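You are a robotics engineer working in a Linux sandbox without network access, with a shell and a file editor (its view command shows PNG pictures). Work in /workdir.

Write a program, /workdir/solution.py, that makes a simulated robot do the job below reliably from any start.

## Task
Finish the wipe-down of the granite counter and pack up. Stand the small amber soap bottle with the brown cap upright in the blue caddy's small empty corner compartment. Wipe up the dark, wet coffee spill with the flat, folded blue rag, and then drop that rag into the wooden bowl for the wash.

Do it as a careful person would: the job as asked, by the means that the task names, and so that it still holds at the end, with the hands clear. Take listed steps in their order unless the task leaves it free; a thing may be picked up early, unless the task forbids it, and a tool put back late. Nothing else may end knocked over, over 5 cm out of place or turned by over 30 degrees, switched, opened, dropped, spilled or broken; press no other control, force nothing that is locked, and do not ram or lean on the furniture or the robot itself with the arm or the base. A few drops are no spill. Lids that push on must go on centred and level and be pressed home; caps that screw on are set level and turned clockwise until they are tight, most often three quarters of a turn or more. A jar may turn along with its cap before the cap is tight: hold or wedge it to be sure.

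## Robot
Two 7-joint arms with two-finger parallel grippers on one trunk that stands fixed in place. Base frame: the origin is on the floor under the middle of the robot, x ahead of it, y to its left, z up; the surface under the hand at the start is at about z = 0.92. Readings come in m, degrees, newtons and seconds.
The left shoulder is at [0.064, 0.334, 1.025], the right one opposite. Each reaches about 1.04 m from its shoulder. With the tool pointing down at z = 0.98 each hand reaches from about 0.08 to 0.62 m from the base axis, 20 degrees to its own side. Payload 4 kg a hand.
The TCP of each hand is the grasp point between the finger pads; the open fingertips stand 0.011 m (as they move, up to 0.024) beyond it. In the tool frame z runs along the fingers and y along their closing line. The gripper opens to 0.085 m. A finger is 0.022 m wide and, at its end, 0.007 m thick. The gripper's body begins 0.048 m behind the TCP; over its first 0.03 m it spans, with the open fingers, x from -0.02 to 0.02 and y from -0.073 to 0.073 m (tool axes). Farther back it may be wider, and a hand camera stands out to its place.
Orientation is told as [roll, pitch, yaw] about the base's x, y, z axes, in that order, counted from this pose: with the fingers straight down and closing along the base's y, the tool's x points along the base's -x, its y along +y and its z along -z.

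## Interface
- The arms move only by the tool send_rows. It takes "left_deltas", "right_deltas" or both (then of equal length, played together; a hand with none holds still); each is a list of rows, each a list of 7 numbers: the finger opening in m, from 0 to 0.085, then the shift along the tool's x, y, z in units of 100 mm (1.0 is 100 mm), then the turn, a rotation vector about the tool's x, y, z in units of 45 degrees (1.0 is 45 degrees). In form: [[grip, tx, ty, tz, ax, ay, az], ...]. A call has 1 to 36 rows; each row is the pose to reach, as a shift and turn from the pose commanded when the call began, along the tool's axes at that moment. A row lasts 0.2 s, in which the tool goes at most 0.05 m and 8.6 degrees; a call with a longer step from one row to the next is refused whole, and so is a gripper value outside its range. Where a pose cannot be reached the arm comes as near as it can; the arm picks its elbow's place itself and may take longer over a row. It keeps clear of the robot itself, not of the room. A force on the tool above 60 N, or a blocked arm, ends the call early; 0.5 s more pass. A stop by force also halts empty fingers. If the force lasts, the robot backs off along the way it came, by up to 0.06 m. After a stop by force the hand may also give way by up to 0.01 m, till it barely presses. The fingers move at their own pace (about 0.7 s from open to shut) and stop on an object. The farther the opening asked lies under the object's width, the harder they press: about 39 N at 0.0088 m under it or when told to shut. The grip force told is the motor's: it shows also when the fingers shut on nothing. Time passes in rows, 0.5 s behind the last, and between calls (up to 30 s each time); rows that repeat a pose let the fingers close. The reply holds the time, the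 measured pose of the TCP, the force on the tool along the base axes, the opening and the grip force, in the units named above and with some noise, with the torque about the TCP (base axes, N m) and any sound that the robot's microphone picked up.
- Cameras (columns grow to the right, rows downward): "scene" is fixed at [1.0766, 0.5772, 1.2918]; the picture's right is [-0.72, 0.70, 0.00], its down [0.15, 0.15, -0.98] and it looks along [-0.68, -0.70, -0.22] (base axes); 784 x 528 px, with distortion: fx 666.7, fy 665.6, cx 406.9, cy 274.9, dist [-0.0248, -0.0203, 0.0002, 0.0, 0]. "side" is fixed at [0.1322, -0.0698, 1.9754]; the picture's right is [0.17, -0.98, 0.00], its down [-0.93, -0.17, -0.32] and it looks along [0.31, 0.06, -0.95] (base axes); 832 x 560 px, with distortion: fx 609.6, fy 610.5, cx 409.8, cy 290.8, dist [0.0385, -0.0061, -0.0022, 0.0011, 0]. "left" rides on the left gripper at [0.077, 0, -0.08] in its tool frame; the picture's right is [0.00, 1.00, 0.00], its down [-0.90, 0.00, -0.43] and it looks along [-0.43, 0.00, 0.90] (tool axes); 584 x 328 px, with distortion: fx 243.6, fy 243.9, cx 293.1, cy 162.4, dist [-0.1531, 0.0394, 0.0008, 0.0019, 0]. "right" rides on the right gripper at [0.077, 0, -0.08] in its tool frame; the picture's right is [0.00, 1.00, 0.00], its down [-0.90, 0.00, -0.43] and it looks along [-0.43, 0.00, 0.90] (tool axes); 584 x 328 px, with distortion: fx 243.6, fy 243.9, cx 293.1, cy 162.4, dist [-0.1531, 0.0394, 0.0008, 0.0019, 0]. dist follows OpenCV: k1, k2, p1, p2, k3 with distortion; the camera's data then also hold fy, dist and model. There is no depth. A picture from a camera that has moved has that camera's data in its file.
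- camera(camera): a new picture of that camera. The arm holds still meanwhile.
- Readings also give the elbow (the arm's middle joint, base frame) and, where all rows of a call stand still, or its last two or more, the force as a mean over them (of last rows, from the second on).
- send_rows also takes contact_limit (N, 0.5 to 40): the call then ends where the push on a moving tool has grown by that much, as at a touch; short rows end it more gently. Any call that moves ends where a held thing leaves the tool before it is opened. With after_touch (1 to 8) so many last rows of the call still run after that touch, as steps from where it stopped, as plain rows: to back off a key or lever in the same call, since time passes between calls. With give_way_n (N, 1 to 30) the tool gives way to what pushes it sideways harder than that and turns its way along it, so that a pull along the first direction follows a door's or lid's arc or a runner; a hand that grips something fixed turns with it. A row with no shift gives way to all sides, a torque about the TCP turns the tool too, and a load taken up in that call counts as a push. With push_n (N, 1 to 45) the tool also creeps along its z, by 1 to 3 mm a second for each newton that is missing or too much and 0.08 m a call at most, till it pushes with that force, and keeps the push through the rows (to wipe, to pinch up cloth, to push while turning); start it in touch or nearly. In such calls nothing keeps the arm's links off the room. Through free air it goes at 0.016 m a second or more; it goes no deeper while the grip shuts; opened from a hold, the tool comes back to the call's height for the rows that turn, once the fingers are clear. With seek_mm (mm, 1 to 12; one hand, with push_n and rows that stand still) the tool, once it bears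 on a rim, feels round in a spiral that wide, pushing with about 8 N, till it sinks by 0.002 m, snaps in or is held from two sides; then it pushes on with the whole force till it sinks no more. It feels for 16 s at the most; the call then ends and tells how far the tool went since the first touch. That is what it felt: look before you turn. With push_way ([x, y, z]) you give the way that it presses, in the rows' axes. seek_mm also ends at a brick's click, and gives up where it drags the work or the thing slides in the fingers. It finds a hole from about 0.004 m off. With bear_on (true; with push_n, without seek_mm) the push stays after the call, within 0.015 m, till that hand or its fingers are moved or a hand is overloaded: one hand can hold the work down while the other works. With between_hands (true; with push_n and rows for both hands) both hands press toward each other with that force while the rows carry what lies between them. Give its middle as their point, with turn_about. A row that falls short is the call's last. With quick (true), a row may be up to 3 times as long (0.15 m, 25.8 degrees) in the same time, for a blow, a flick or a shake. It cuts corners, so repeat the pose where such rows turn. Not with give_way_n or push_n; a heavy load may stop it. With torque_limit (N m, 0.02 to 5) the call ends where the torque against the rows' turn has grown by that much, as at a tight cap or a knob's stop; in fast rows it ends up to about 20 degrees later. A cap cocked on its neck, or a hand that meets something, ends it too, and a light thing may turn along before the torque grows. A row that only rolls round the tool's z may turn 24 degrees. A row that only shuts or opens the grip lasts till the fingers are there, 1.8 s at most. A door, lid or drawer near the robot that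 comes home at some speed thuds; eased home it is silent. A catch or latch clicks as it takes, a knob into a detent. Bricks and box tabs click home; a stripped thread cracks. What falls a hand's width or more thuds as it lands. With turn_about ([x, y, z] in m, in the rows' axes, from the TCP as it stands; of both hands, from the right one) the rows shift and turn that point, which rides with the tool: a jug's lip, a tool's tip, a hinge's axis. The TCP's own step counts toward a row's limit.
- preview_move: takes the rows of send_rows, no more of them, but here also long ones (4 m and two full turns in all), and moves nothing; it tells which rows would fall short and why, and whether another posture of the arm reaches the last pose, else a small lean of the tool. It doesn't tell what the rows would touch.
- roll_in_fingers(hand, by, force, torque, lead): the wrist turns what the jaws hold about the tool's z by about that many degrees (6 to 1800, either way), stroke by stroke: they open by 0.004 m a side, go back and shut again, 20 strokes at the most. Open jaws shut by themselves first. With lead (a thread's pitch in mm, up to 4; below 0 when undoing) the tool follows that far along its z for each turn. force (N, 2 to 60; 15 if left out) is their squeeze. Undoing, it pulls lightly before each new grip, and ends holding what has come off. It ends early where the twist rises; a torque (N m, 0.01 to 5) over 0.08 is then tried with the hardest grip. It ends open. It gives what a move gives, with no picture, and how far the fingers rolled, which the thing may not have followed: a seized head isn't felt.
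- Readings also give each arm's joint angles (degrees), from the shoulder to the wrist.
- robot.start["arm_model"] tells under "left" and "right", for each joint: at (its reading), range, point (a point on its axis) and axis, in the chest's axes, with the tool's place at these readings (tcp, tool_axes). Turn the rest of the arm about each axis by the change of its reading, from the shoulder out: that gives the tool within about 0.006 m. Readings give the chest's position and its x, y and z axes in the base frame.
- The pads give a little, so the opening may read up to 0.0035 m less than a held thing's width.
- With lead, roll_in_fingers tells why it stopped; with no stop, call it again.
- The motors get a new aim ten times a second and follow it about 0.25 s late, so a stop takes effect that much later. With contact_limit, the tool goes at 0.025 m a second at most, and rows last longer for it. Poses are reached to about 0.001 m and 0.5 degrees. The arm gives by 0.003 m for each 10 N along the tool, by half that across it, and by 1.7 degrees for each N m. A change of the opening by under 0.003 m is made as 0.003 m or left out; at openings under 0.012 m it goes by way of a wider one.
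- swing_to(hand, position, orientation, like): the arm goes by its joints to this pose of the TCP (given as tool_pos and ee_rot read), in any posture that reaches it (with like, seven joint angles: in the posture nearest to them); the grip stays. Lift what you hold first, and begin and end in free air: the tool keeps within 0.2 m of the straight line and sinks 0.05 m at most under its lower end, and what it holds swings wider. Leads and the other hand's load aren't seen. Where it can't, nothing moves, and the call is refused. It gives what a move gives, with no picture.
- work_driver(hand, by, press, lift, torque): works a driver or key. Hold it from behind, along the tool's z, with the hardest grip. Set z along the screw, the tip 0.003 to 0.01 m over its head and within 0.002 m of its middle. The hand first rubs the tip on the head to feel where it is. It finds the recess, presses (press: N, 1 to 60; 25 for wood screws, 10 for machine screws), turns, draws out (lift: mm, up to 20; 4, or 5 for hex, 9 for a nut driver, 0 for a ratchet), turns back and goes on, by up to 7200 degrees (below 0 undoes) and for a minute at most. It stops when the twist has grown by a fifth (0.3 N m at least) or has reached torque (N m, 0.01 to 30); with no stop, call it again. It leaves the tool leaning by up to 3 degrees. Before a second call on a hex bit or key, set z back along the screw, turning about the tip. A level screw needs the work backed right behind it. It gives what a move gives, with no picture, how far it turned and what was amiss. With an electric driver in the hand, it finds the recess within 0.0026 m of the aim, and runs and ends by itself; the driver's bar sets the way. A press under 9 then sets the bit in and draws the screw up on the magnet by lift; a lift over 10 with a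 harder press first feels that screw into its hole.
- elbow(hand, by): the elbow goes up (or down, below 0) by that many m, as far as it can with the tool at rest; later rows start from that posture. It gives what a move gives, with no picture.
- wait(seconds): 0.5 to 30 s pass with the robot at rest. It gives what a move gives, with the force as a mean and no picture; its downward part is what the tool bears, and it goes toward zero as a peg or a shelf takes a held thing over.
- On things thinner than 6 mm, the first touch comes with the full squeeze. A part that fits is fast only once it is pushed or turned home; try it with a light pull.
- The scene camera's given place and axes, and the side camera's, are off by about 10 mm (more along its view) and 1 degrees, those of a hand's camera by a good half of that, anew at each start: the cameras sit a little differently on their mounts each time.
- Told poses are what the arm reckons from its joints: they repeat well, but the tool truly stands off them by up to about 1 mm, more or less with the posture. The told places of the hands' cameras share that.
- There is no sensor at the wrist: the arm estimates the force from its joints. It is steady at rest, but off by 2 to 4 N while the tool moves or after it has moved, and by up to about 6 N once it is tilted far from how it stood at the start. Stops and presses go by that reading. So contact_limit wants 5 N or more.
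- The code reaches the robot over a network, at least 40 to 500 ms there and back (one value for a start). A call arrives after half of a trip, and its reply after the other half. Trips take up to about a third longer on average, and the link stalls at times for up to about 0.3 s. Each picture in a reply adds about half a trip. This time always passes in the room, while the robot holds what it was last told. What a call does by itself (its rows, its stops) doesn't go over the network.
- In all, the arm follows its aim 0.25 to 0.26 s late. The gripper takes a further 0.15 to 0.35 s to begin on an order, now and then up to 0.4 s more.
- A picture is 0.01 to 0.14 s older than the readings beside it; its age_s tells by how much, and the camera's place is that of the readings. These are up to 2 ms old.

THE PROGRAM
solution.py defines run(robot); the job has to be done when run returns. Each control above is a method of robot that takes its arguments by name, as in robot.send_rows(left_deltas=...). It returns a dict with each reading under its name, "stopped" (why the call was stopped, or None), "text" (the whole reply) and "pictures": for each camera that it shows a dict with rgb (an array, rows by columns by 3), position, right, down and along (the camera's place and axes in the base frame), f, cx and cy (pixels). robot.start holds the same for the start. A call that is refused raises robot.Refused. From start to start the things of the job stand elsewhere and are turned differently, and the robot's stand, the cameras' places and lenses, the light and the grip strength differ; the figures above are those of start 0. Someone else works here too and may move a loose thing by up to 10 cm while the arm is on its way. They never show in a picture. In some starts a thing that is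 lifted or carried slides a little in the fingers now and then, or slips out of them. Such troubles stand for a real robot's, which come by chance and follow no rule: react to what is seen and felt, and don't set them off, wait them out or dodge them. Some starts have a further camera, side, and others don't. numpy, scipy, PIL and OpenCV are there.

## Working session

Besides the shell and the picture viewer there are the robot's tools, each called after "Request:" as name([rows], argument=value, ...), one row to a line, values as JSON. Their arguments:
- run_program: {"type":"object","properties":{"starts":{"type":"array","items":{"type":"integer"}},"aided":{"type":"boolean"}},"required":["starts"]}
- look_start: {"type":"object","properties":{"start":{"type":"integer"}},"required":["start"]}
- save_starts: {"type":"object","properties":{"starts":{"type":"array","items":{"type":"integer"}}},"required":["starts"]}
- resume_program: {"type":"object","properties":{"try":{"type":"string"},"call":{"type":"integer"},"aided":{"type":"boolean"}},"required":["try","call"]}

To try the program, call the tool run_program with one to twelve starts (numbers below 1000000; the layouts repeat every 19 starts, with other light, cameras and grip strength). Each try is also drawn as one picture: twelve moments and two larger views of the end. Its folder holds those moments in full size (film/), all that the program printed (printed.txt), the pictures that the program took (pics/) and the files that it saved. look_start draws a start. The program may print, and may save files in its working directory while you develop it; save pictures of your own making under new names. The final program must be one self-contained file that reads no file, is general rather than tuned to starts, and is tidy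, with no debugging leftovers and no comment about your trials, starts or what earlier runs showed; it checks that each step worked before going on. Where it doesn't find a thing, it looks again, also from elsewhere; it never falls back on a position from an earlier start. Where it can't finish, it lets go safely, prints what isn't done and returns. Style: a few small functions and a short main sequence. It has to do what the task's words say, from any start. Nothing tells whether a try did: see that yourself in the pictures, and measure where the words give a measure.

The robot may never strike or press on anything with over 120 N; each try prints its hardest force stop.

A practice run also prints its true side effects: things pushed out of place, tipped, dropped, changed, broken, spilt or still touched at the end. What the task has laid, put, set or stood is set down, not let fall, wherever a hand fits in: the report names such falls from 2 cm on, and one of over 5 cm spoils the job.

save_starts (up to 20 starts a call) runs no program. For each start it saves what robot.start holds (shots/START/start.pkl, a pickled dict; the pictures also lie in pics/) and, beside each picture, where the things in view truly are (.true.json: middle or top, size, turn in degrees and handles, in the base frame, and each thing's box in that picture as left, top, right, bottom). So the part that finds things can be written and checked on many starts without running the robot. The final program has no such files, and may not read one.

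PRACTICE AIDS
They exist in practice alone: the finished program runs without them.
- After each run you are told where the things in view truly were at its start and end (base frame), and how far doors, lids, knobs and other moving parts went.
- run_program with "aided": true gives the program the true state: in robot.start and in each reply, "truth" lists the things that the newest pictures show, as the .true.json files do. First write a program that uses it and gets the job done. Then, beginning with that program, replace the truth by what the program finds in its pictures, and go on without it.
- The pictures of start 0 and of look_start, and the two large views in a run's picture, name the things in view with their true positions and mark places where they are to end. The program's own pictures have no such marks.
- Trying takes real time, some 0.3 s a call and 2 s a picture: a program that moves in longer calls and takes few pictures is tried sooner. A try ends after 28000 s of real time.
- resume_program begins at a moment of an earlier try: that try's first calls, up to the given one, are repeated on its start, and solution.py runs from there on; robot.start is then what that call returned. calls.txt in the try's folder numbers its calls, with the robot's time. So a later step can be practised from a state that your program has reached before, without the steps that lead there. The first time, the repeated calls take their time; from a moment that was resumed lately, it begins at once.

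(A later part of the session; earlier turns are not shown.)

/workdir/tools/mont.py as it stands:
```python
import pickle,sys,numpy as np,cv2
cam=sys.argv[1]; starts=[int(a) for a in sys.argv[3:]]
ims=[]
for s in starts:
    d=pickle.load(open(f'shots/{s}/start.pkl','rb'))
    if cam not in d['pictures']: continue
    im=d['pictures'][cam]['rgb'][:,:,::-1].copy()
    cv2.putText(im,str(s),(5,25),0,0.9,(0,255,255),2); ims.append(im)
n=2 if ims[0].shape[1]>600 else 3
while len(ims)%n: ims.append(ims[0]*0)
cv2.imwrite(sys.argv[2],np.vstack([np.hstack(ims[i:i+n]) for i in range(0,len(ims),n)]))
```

View /workdir/out/m1.png

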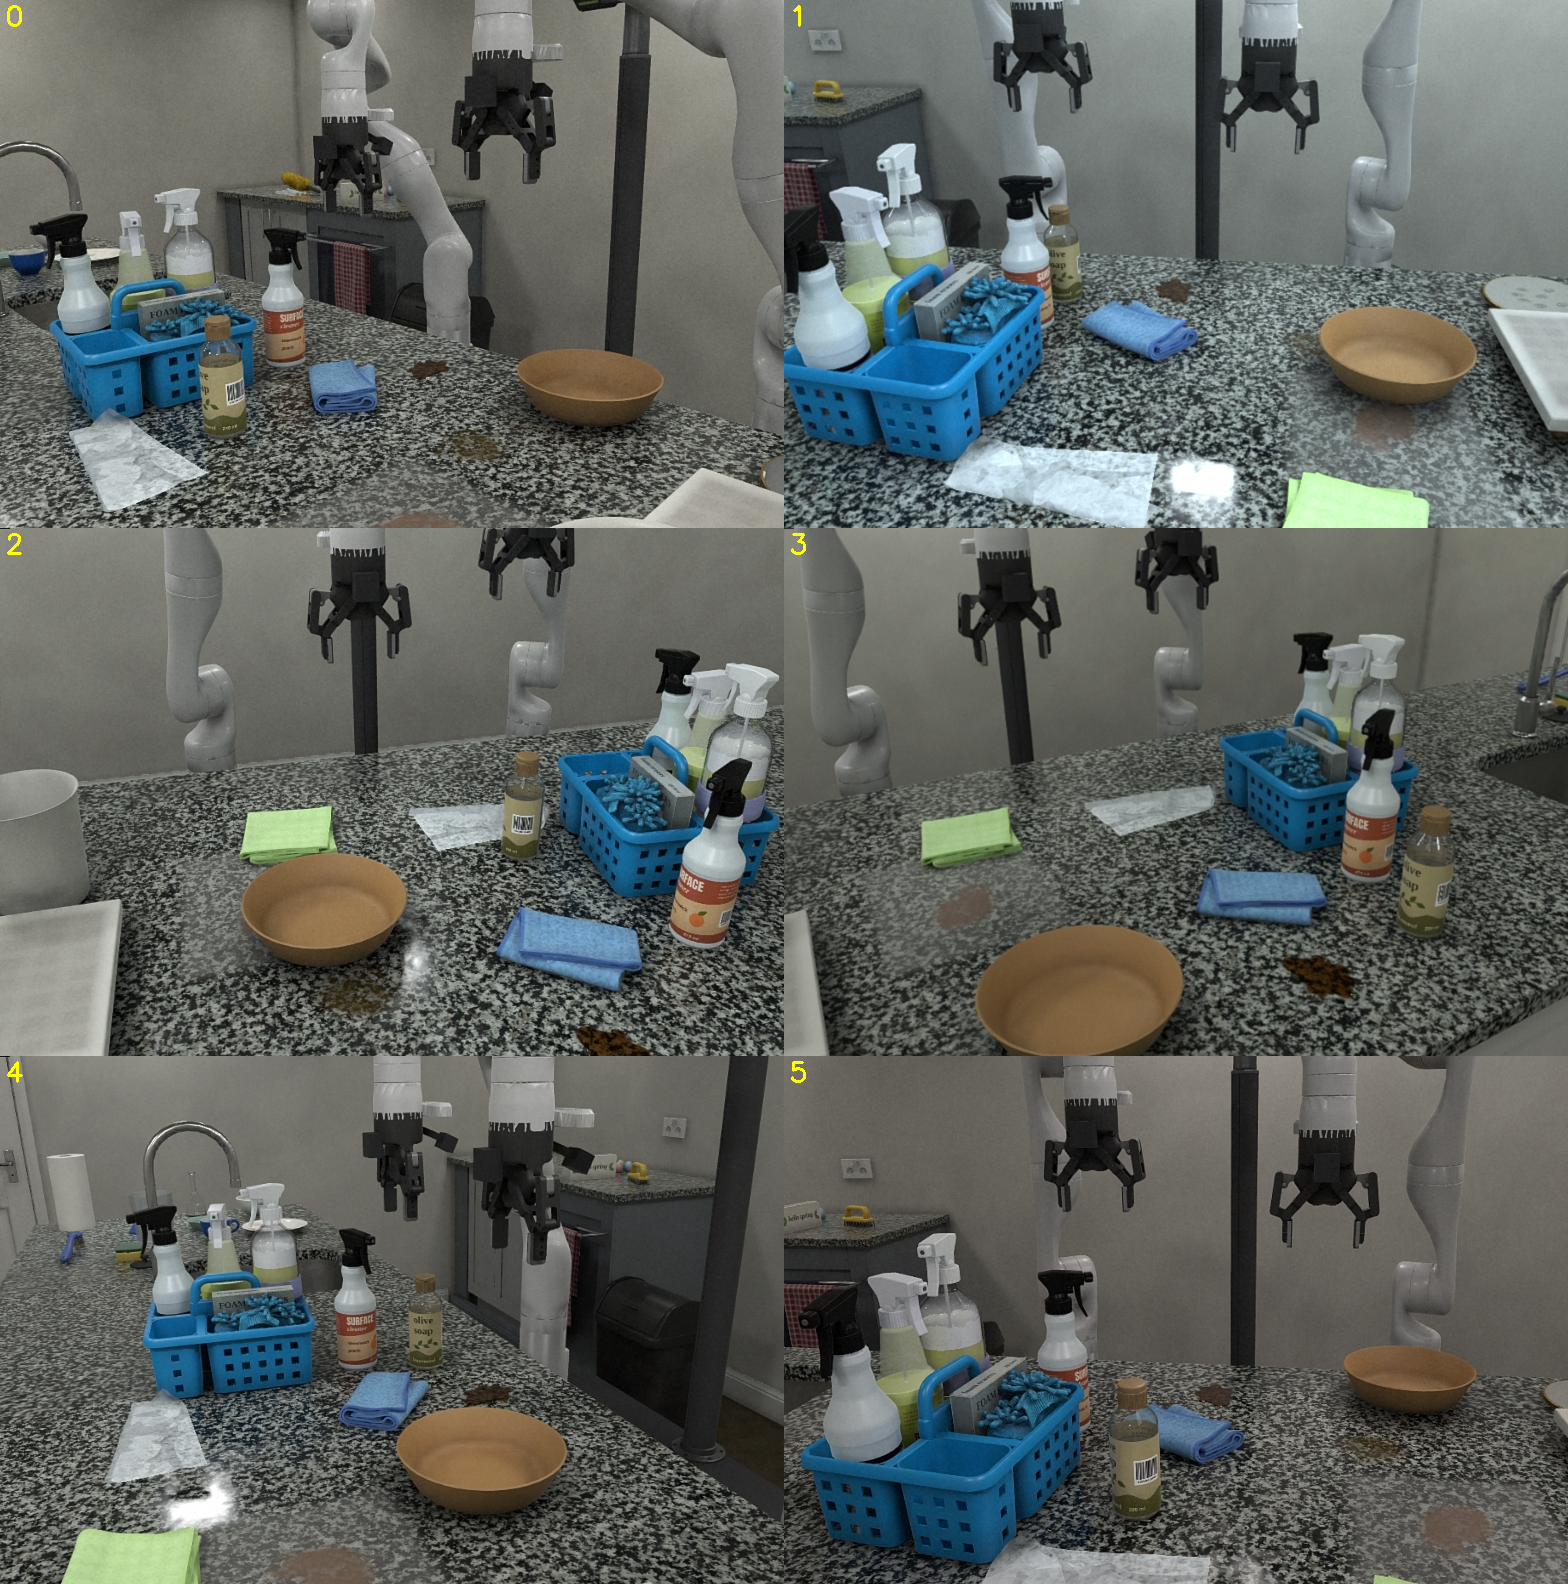

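View /workdir/out/m2.png

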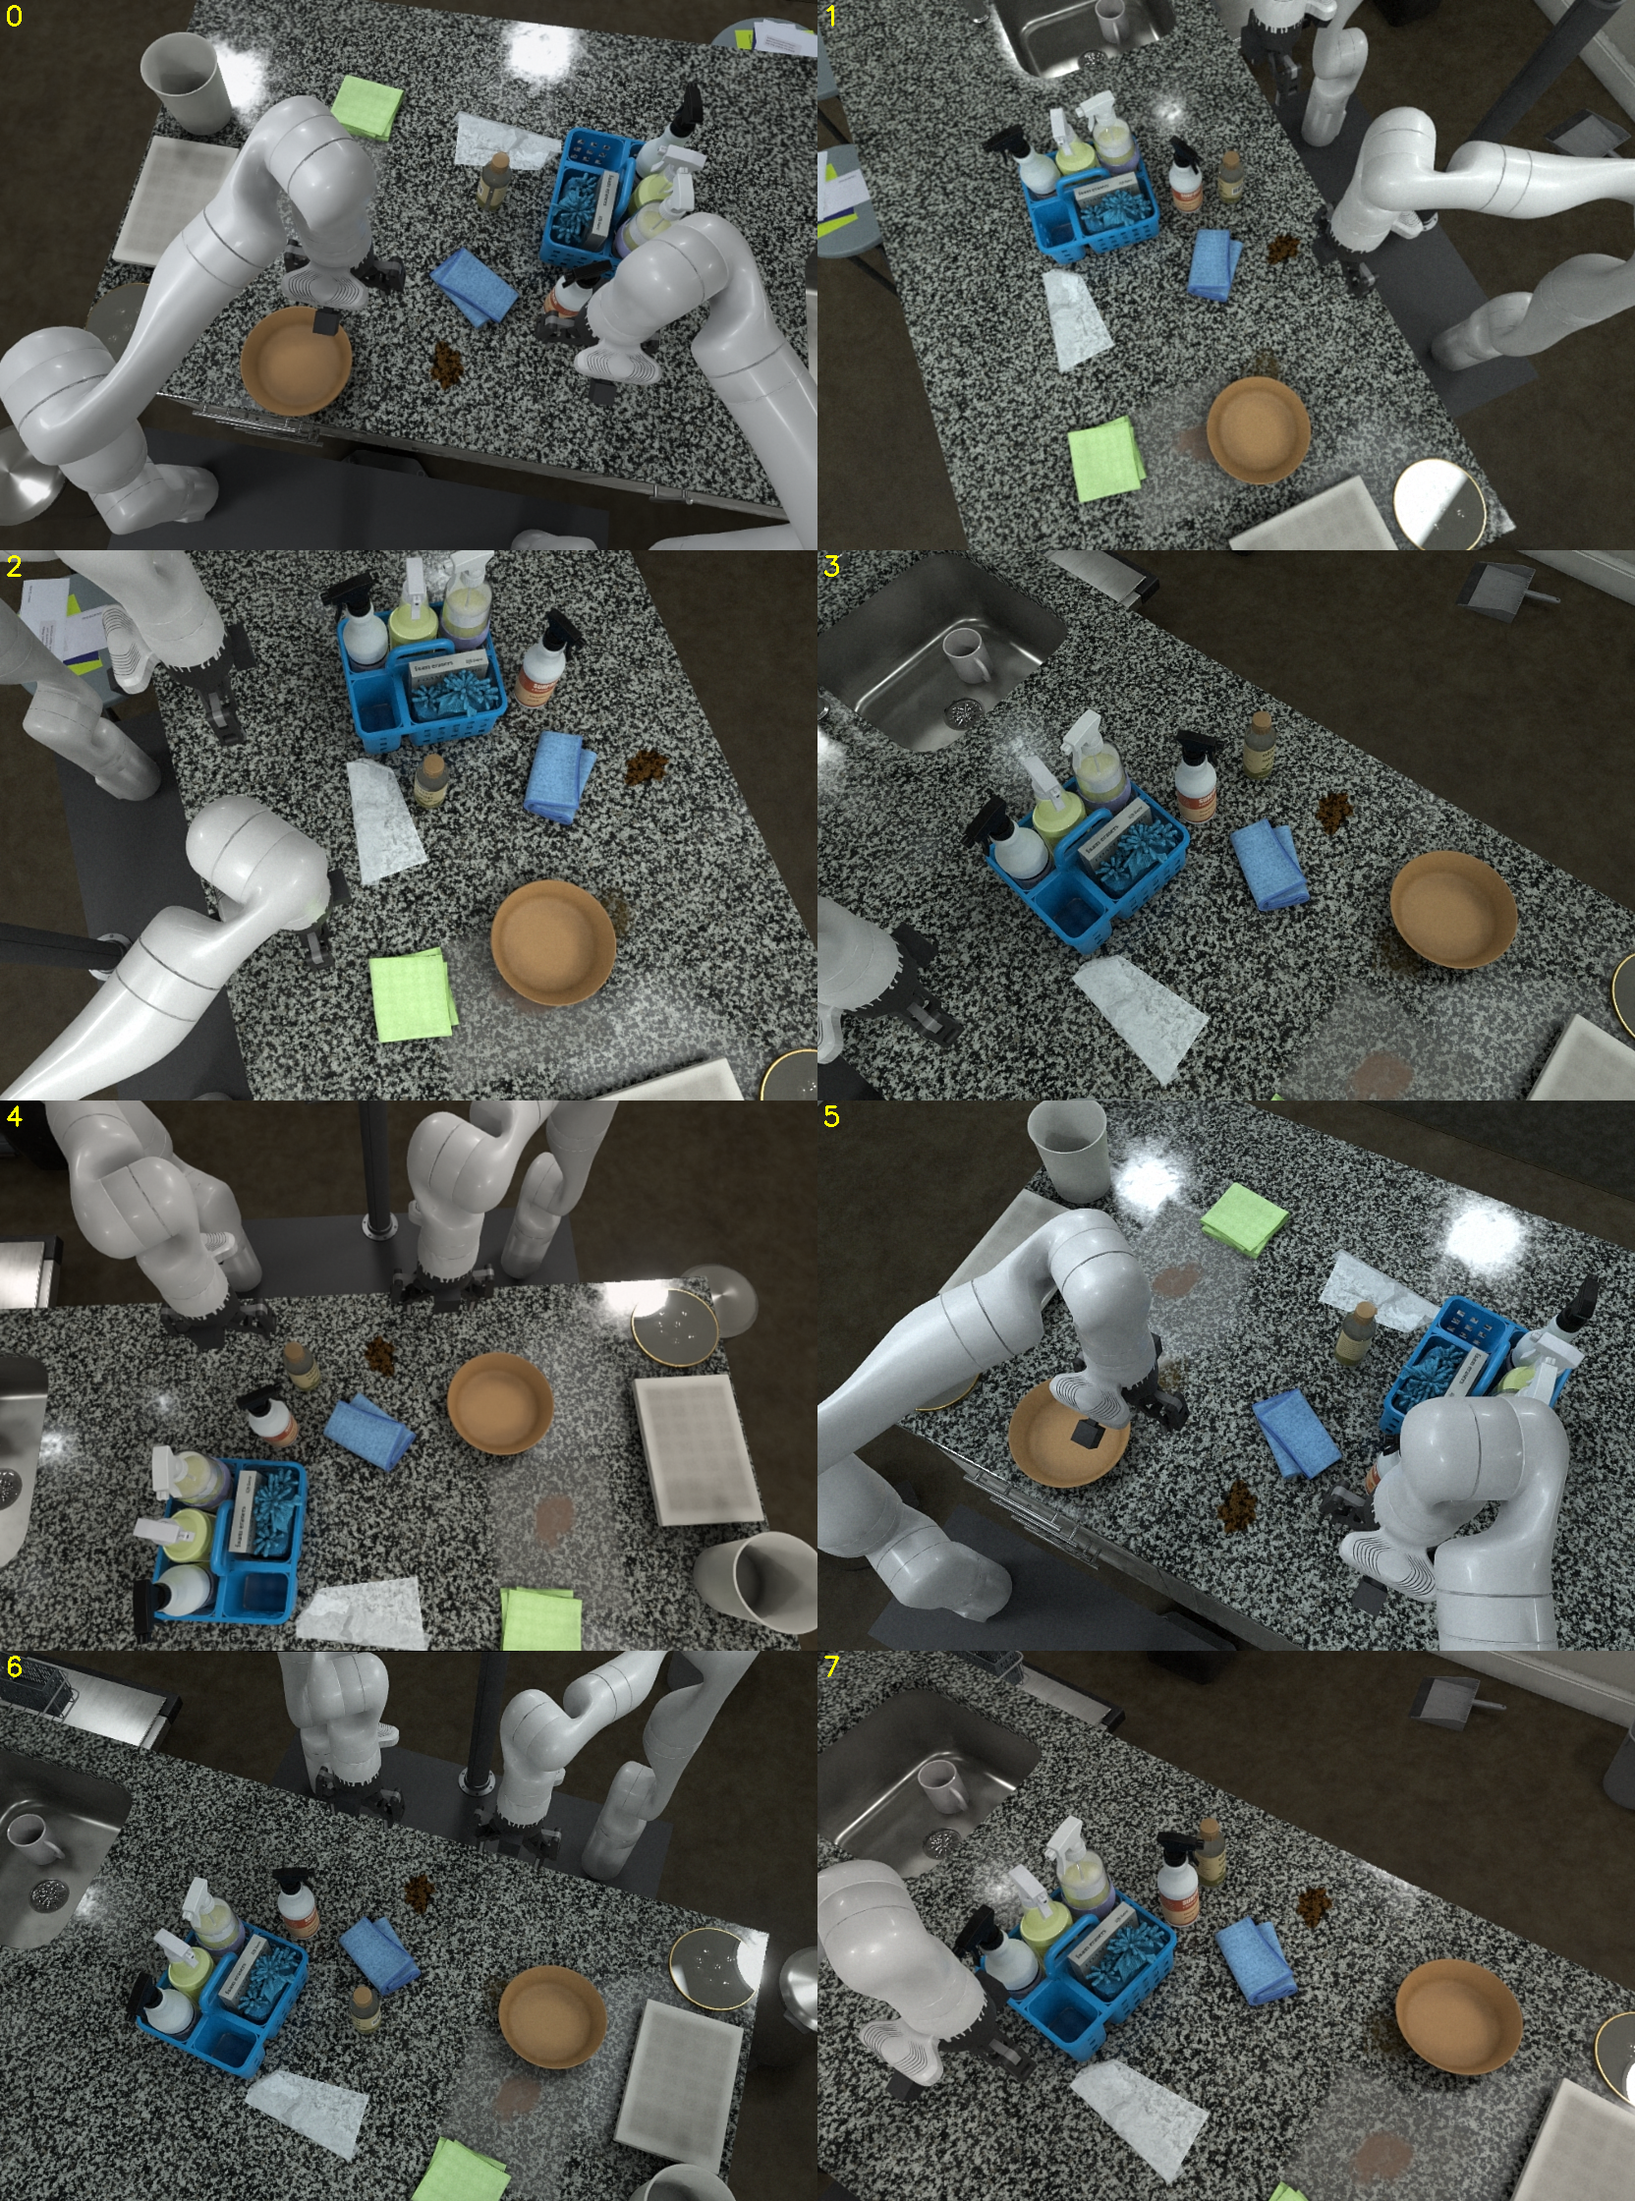

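```bash
cd /workdir; python3 tools/mont.py side out/m2.png 8 9 10 11 12 13; python3 tools/mont.py side out/m3.png 14 15 16 17 18; python3 tools/mont.py right out/m4.png 0 1 2 3 4 5 6 7 8 9 10 11 12 13 14 15 16 17; python3 - <<'E'
import json,glob
for s in (2,3,12,7):
  for f in glob.glob(f'shots/{s}/pics/*.true.json'):
    print(s,f,[(t['name'],t.get('centre')) for t in json.load(open(f))['things'] if 'rag' in t['name'] or 'spill' in t['name']])
import pickle
for s in range(19):
    d=pickle.load(open(f'shots/{s}/start.pkl','rb'))
    print(s,[(c,p['rgb'].shape[:2],p['f'],np.round(p['dist'][:2],3).tolist()) for c,p in d['pictures'].items()] if (np:=__import__('numpy')) else 0)
E
```

```text
2 shots/2/pics/000_side.true.json [('microfibre rag', [0.798, 0.034, 0.929]), ('microfibre rag', [0.453, -0.232, 0.927])]
2 shots/2/pics/000_scene.true.json [('microfibre rag', [0.798, 0.034, 0.929]), ('microfibre rag', [0.453, -0.232, 0.927])]
2 shots/2/pics/000_right.true.json [('microfibre rag', [0.798, 0.034, 0.929]), ('microfibre rag', [0.453, -0.232, 0.927])]
2 shots/2/pics/000_left.true.json [('microfibre rag', [0.798, 0.034, 0.929]), ('microfibre rag', [0.453, -0.232, 0.927])]
3 shots/3/pics/000_side.true.json [('microfibre rag', [0.798, 0.034, 0.929]), ('microfibre rag', [0.453, -0.232, 0.927])]
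3 shots/3/pics/000_scene.true.json [('microfibre rag', [0.798, 0.034, 0.929]), ('microfibre rag', [0.453, -0.232, 0.927])]
3 shots/3/pics/000_right.true.json [('microfibre rag', [0.798, 0.034, 0.929]), ('microfibre rag', [0.453, -0.232, 0.927])]
3 shots/3/pics/000_left.true.json [('microfibre rag', [0.798, 0.034, 0.929]), ('microfibre rag', [0.453, -0.232, 0.927])]
12 shots/12/pics/000_side.true.json [('microfibre rag', [0.798, 0.034, 0.929]), ('microfibre rag', [0.453, -0.232, 0.927])]
12 shots/12/pics/000_scene.true.json [('microfibre rag', [0.798, 0.034, 0.929]), ('microfibre rag', [0.453, -0.232, 0.927])]
12 shots/12/pics/000_right.true.json [('microfibre rag', [0.798, 0.034, 0.929]), ('microfibre rag', [0.453, -0.232, 0.927])]
12 shots/12/pics/000_left.true.json [('microfibre rag', [0.798, 0.034, 0.929]), ('microfibre rag', [0.453, -0.232, 0.927])]
7 shots/7/pics/000_side.true.json [('microfibre rag', [0.798, 0.034, 0.929])]
7 shots/7/pics/000_scene.true.json [('microfibre rag', [0.798, 0.034, 0.929])]
7 shots/7/pics/000_right.true.json [('microfibre rag', [0.798, 0.034, 0.929])]
7 shots/7/pics/000_left.true.json [('microfibre rag', [0.798, 0.034, 0.929])]
0 [('scene', (528, 784), 666.7, [-0.025, -0.02]), ('right', (328, 584), 243.6, [-0.153, 0.039]), ('left', (328, 584), 243.6, [-0.153, 0.039]), ('side', (560, 832), 609.6, [0.038, -0.006])]
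1 [('scene', (528, 784), 682.1, [-0.025, -0.02]), ('right', (328, 584), 243.6, [-0.153, 0.039]), ('left', (328, 584), 243.6, [-0.153, 0.039]), ('side', (560, 832), 527.4, [0.038, -0.006])]
2 [('scene', (528, 784), 712.6, [-0.025, -0.02]), ('right', (328, 584), 243.6, [-0.153, 0.039]), ('left', (328, 584), 243.6, [-0.153, 0.039]), ('side', (560, 832), 637.5, [0.038, -0.006])]
3 [('scene', (528, 784), 710.7, [-0.025, -0.02]), ('right', (328, 584), 243.6, [-0.153, 0.039]), ('left', (328, 584), 243.6, [-0.153, 0.039]), ('side', (560, 832), 691.8, [0.038, -0.006])]
4 [('scene', (528, 784), 712.6, [-0.025, -0.02]), ('right', (328, 584), 243.6, [-0.153, 0.039]), ('left', (328, 584), 243.6, [-0.153, 0.039]), ('side', (560, 832), 573.5, [0.038, -0.006])]
5 [('scene', (528, 784), 690.7, [-0.025, -0.02]), ('right', (328, 584), 243.6, [-0.153, 0.039]), ('left', (328, 584), 243.6, [-0.153, 0.039]), ('side', (560, 832), 676.5, [0.038, -0.006])]
6 [('scene', (528, 784), 712.6, [-0.025, -0.02]), ('right', (328, 584), 243.6, [-0.153, 0.039]), ('left', (328, 584), 243.6, [-0.153, 0.039]), ('side', (560, 832), 760.0, [0.038, -0.006])]
7 [('scene', (528, 784), 712.6, [-0.025, -0.02]), ('right', (328, 584), 243.6, [-0.153, 0.039]), ('left', (328, 584), 243.6, [-0.153, 0.039]), ('side', (560, 832), 677.3, [0.038, -0.006])]
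8 [('scene', (528, 784), 712.6, [-0.025, -0.02]), ('right', (328, 584), 243.6, [-0.153, 0.039]), ('left', (328, 584), 243.6, [-0.153, 0.039]), ('side', (560, 832), 619.0, [0.038, -0.006])]
9 [('scene', (528, 784), 712.6, [-0.025, -0.02]), ('right', (328, 584), 243.6, [-0.153, 0.039]), ('left', (328, 584), 243.6, [-0.153, 0.039]), ('side', (560, 832), 699.8, [0.038, -0.006])]
10 [('scene', (528, 784), 712.6, [-0.025, -0.02]), ('right', (328, 584), 243.6, [-0.153, 0.039]), ('left', (328, 584), 243.6, [-0.153, 0.039]), ('side', (560, 832), 668.9, [0.038, -0.006])]
11 [('scene', (528, 784), 712.6, [-0.025, -0.02]), ('right', (328, 584), 243.6, [-0.153, 0.039]), ('left', (328, 584), 243.6, [-0.153, 0.039]), ('side', (560, 832), 560.9, [0.038, -0.006])]
12 [('scene', (528, 784), 712.6, [-0.025, -0.02]), ('right', (328, 584), 243.6, [-0.153, 0.039]), ('left', (328, 584), 243.6, [-0.153, 0.039]), ('side', (560, 832), 613.8, [0.038, -0.006])]
13 [('scene', (528, 784), 686.7, [-0.025, -0.02]), ('right', (328, 584), 243.6, [-0.153, 0.039]), ('left', (328, 584), 243.6, [-0.153, 0.039]), ('side', (560, 832), 529.3, [0.038, -0.006])]
14 [('scene', (528, 784), 712.6, [-0.025, -0.02]), ('right', (328, 584), 243.6, [-0.153, 0.039]), ('left', (328, 584), 243.6, [-0.153, 0.039]), ('side', (560, 832), 696.2, [0.038, -0.006])]
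15 [('scene', (528, 784), 701.9, [-0.025, -0.02]), ('right', (328, 584), 243.6, [-0.153, 0.039]), ('left', (328, 584), 243.6, [-0.153, 0.039]), ('side', (560, 832), 621.0, [0.038, -0.006])]
16 [('scene', (528, 784), 712.6, [-0.025, -0.02]), ('right', (328, 584), 243.6, [-0.153, 0.039]), ('left', (328, 584), 243.6, [-0.153, 0.039]), ('side', (560, 832), 729.8, [0.038, -0.006])]
17 [('scene', (528, 784), 712.6, [-0.025, -0.02]), ('right', (328, 584), 243.6, [-0.153, 0.039]), ('left', (328, 584), 243.6, [-0.153, 0.039]), ('side', (560, 832), 555.8, [0.038, -0.006])]
18 [('scene', (528, 784), 674.1, [-0.025, -0.02]), ('right', (328, 584), 243.6, [-0.153, 0.039]), ('left', (328, 584), 243.6, [-0.153, 0.039]), ('side', (560, 832), 561.2, [0.038, -0.006])]
```

View /workdir/out/m2.png

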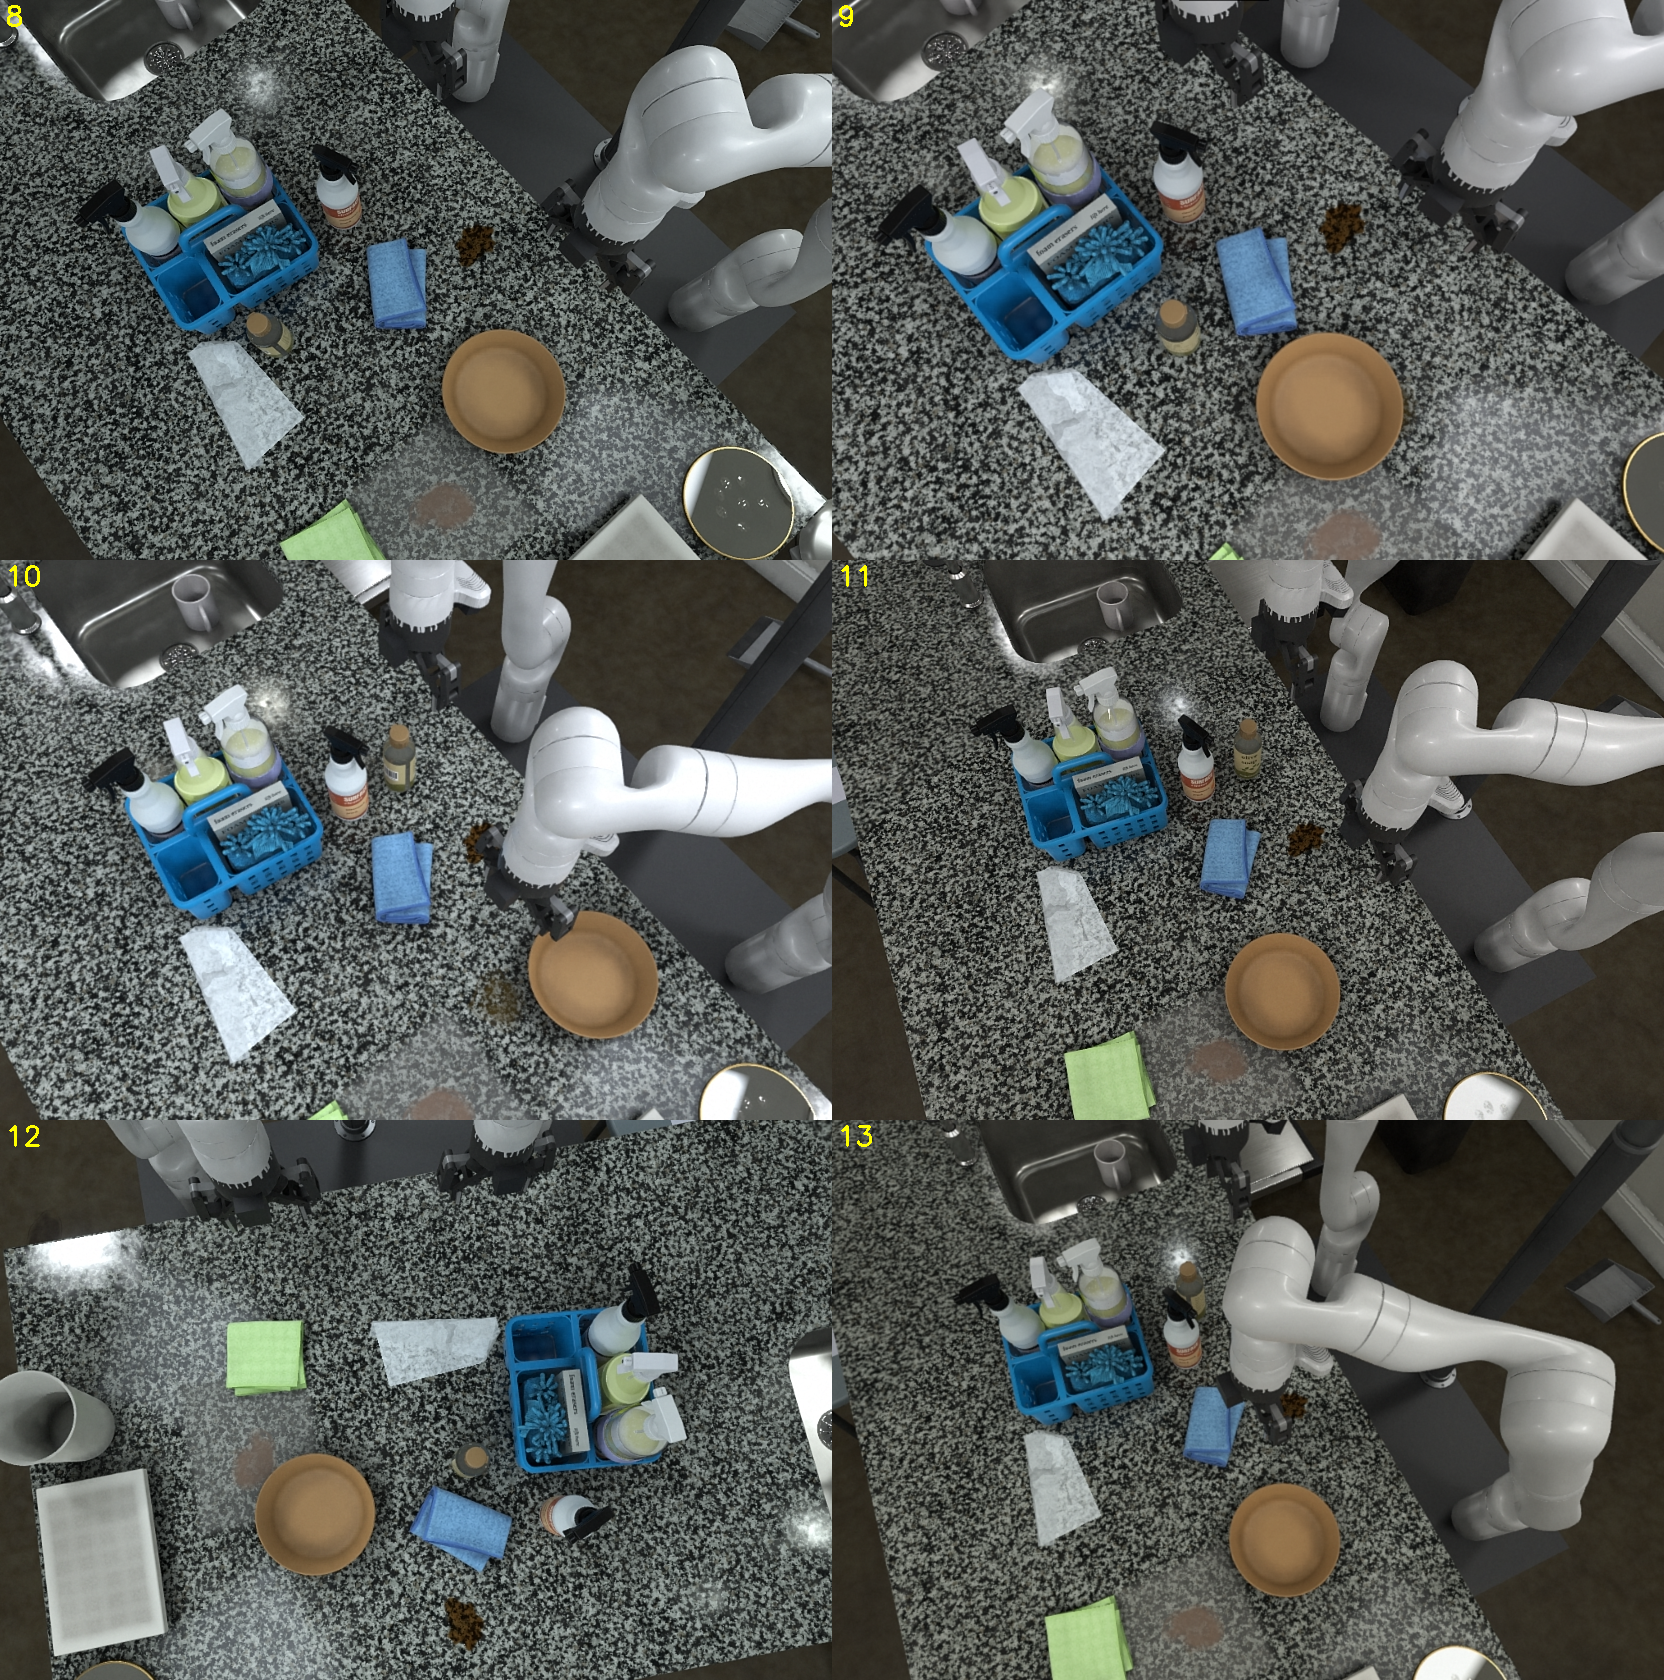

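View /workdir/out/m3.png

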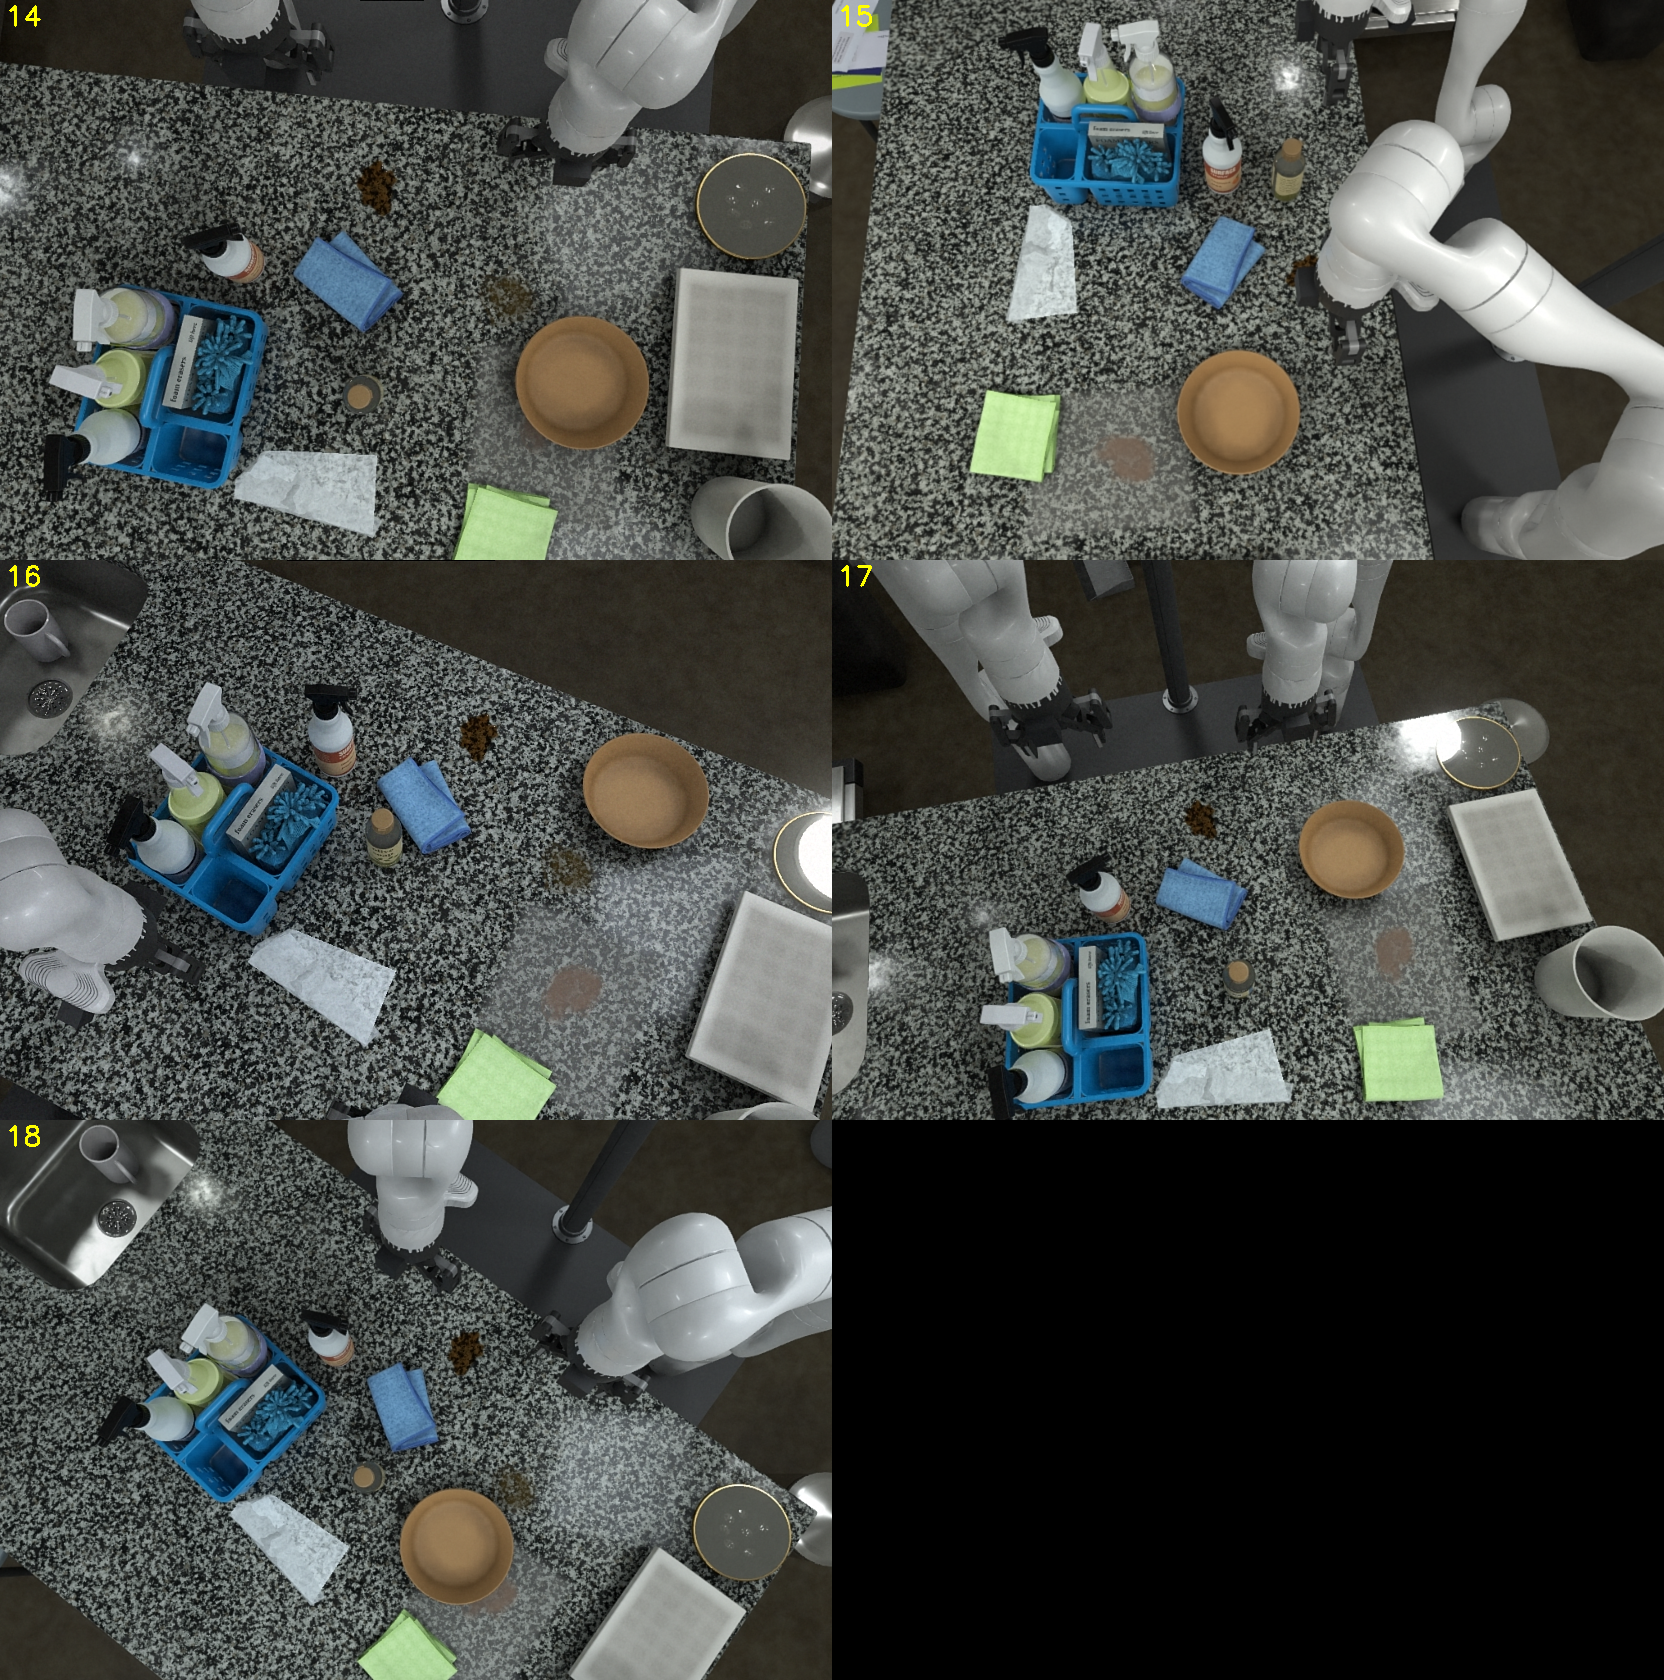

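View /workdir/out/m4.png

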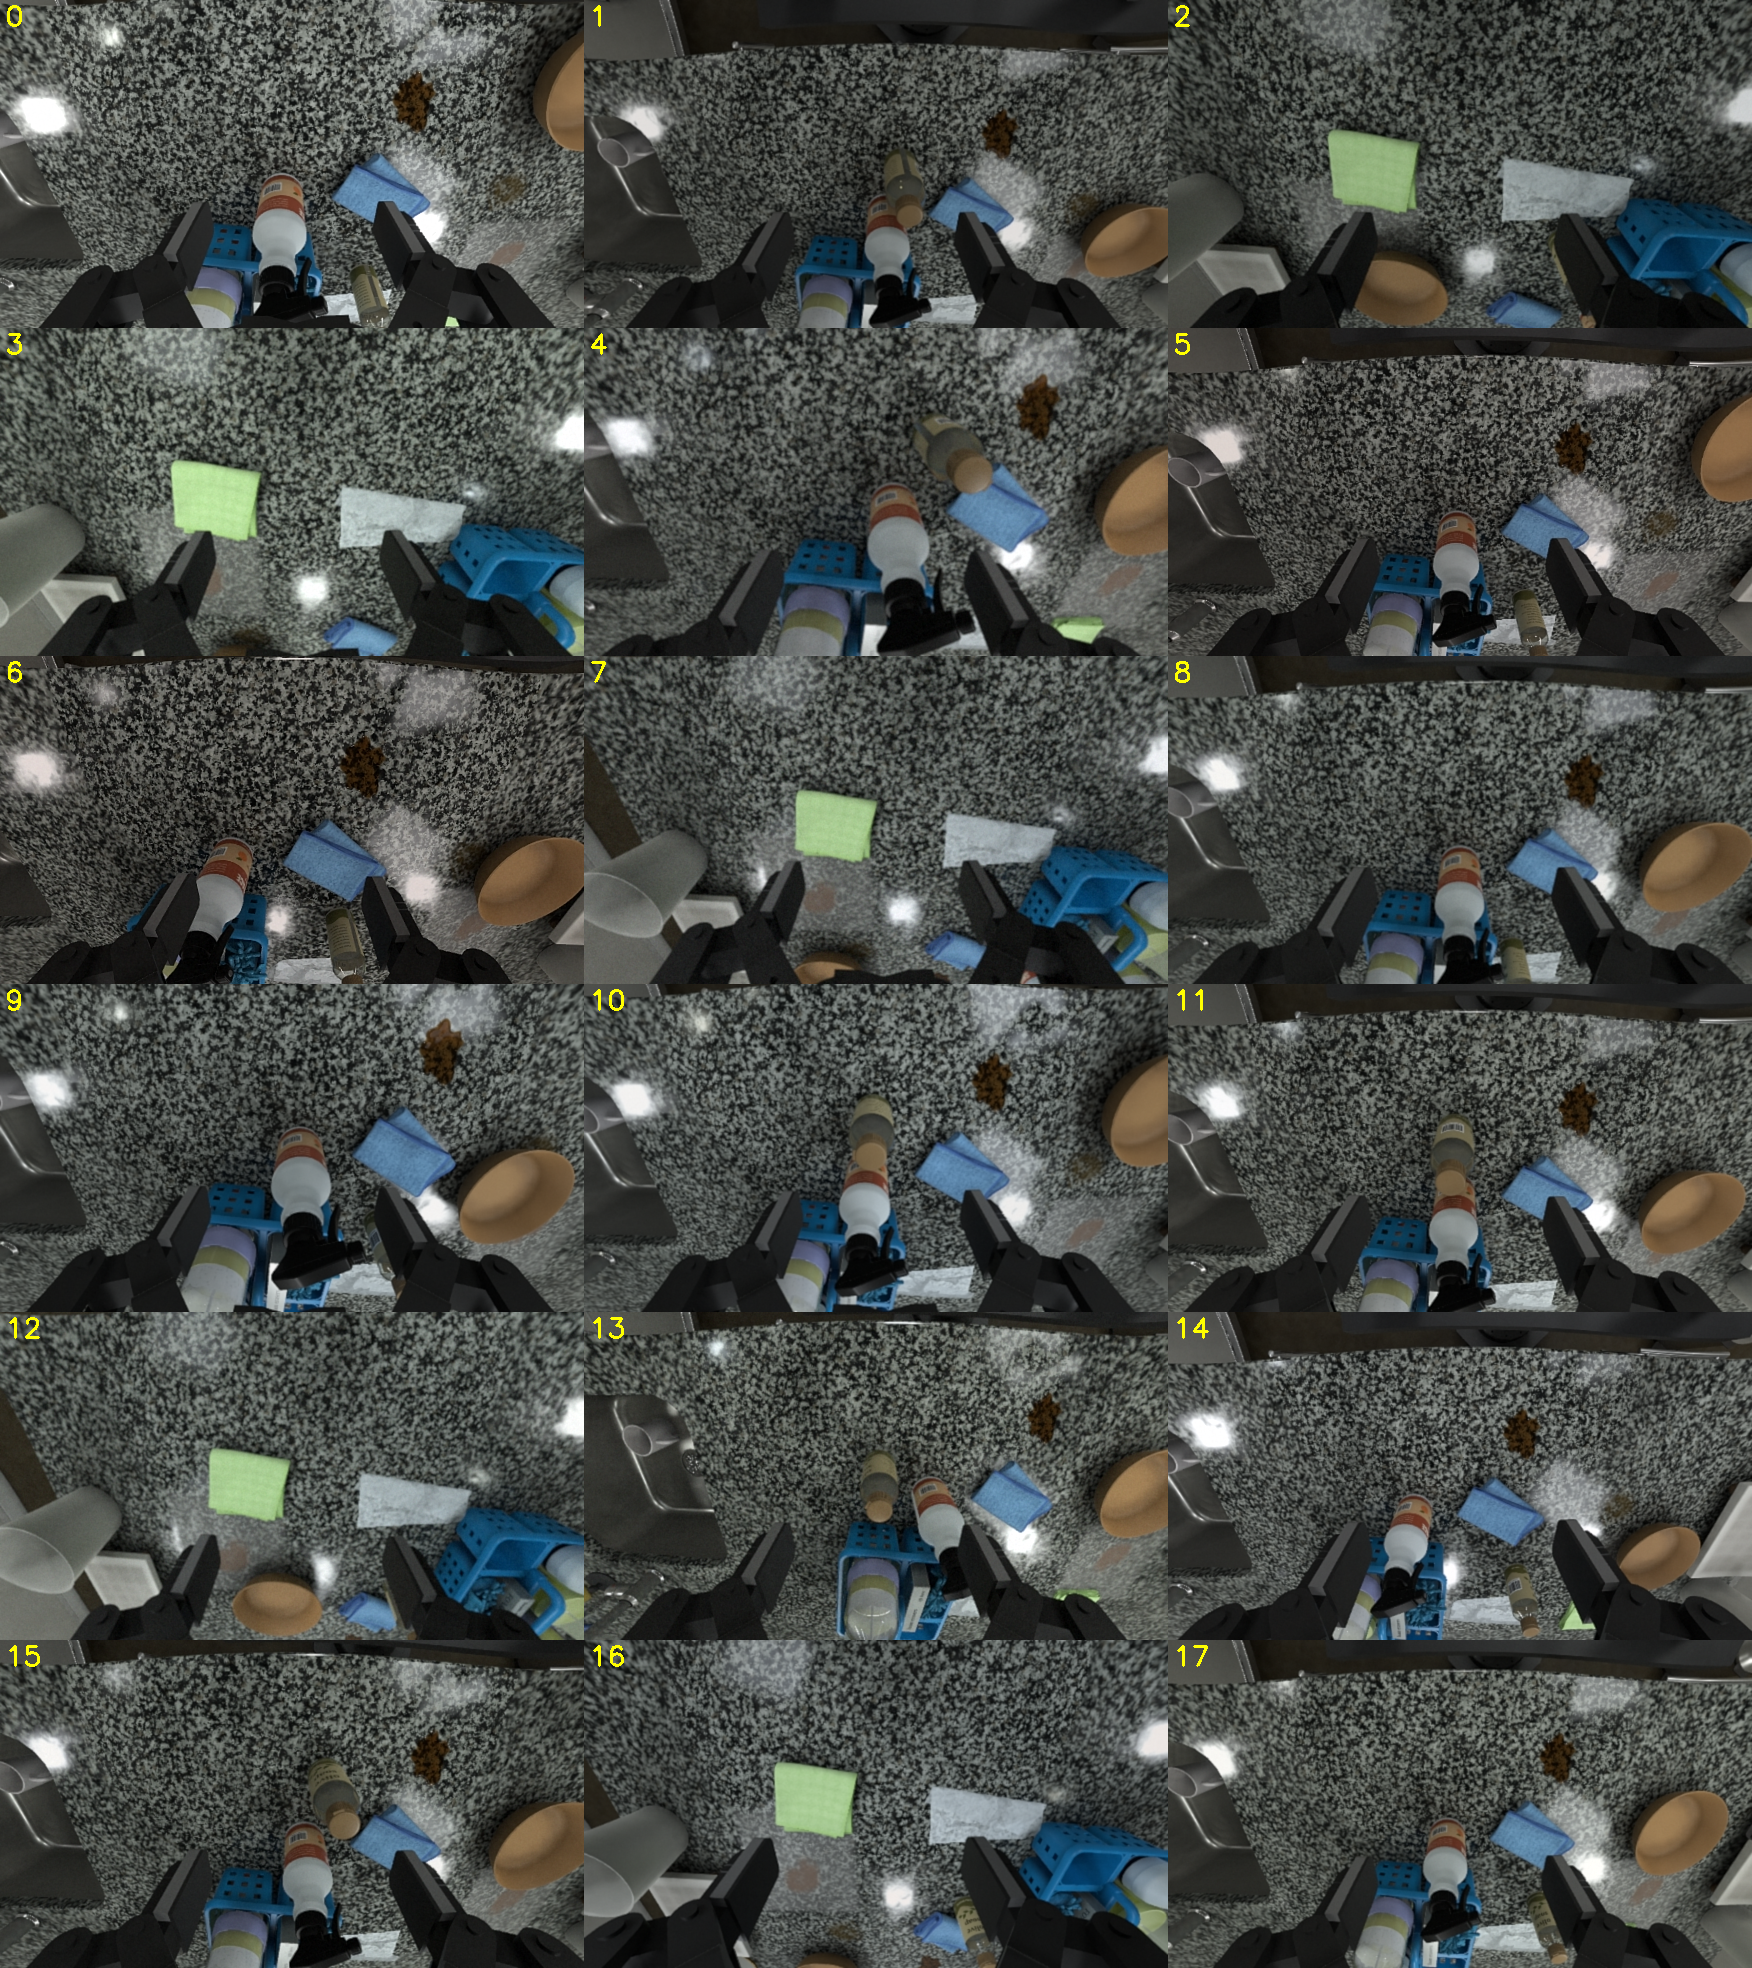

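```bash
cd /workdir
python3 - <<'E'
import cv2,numpy as np
a=cv2.imread('shots/4/pics/000_scene.png')[0:230,340:620]
b=cv2.imread('shots/1/pics/000_scene.png')[0:230,330:610]
c=cv2.imread('shots/1/pics/000_scene.png')[230:460,0:280]
d=cv2.imread('shots/4/pics/000_scene.png')[130:360,120:400]
im=np.vstack([np.hstack([a,b]),np.hstack([c,d])])
im=(255*(im/255.)**0.7).astype(np.uint8)
cv2.imwrite('out/z.png',cv2.resize(im,None,fx=2.2,fy=2.2,interpolation=cv2.INTER_CUBIC))
E
```

```text
(no output)
```

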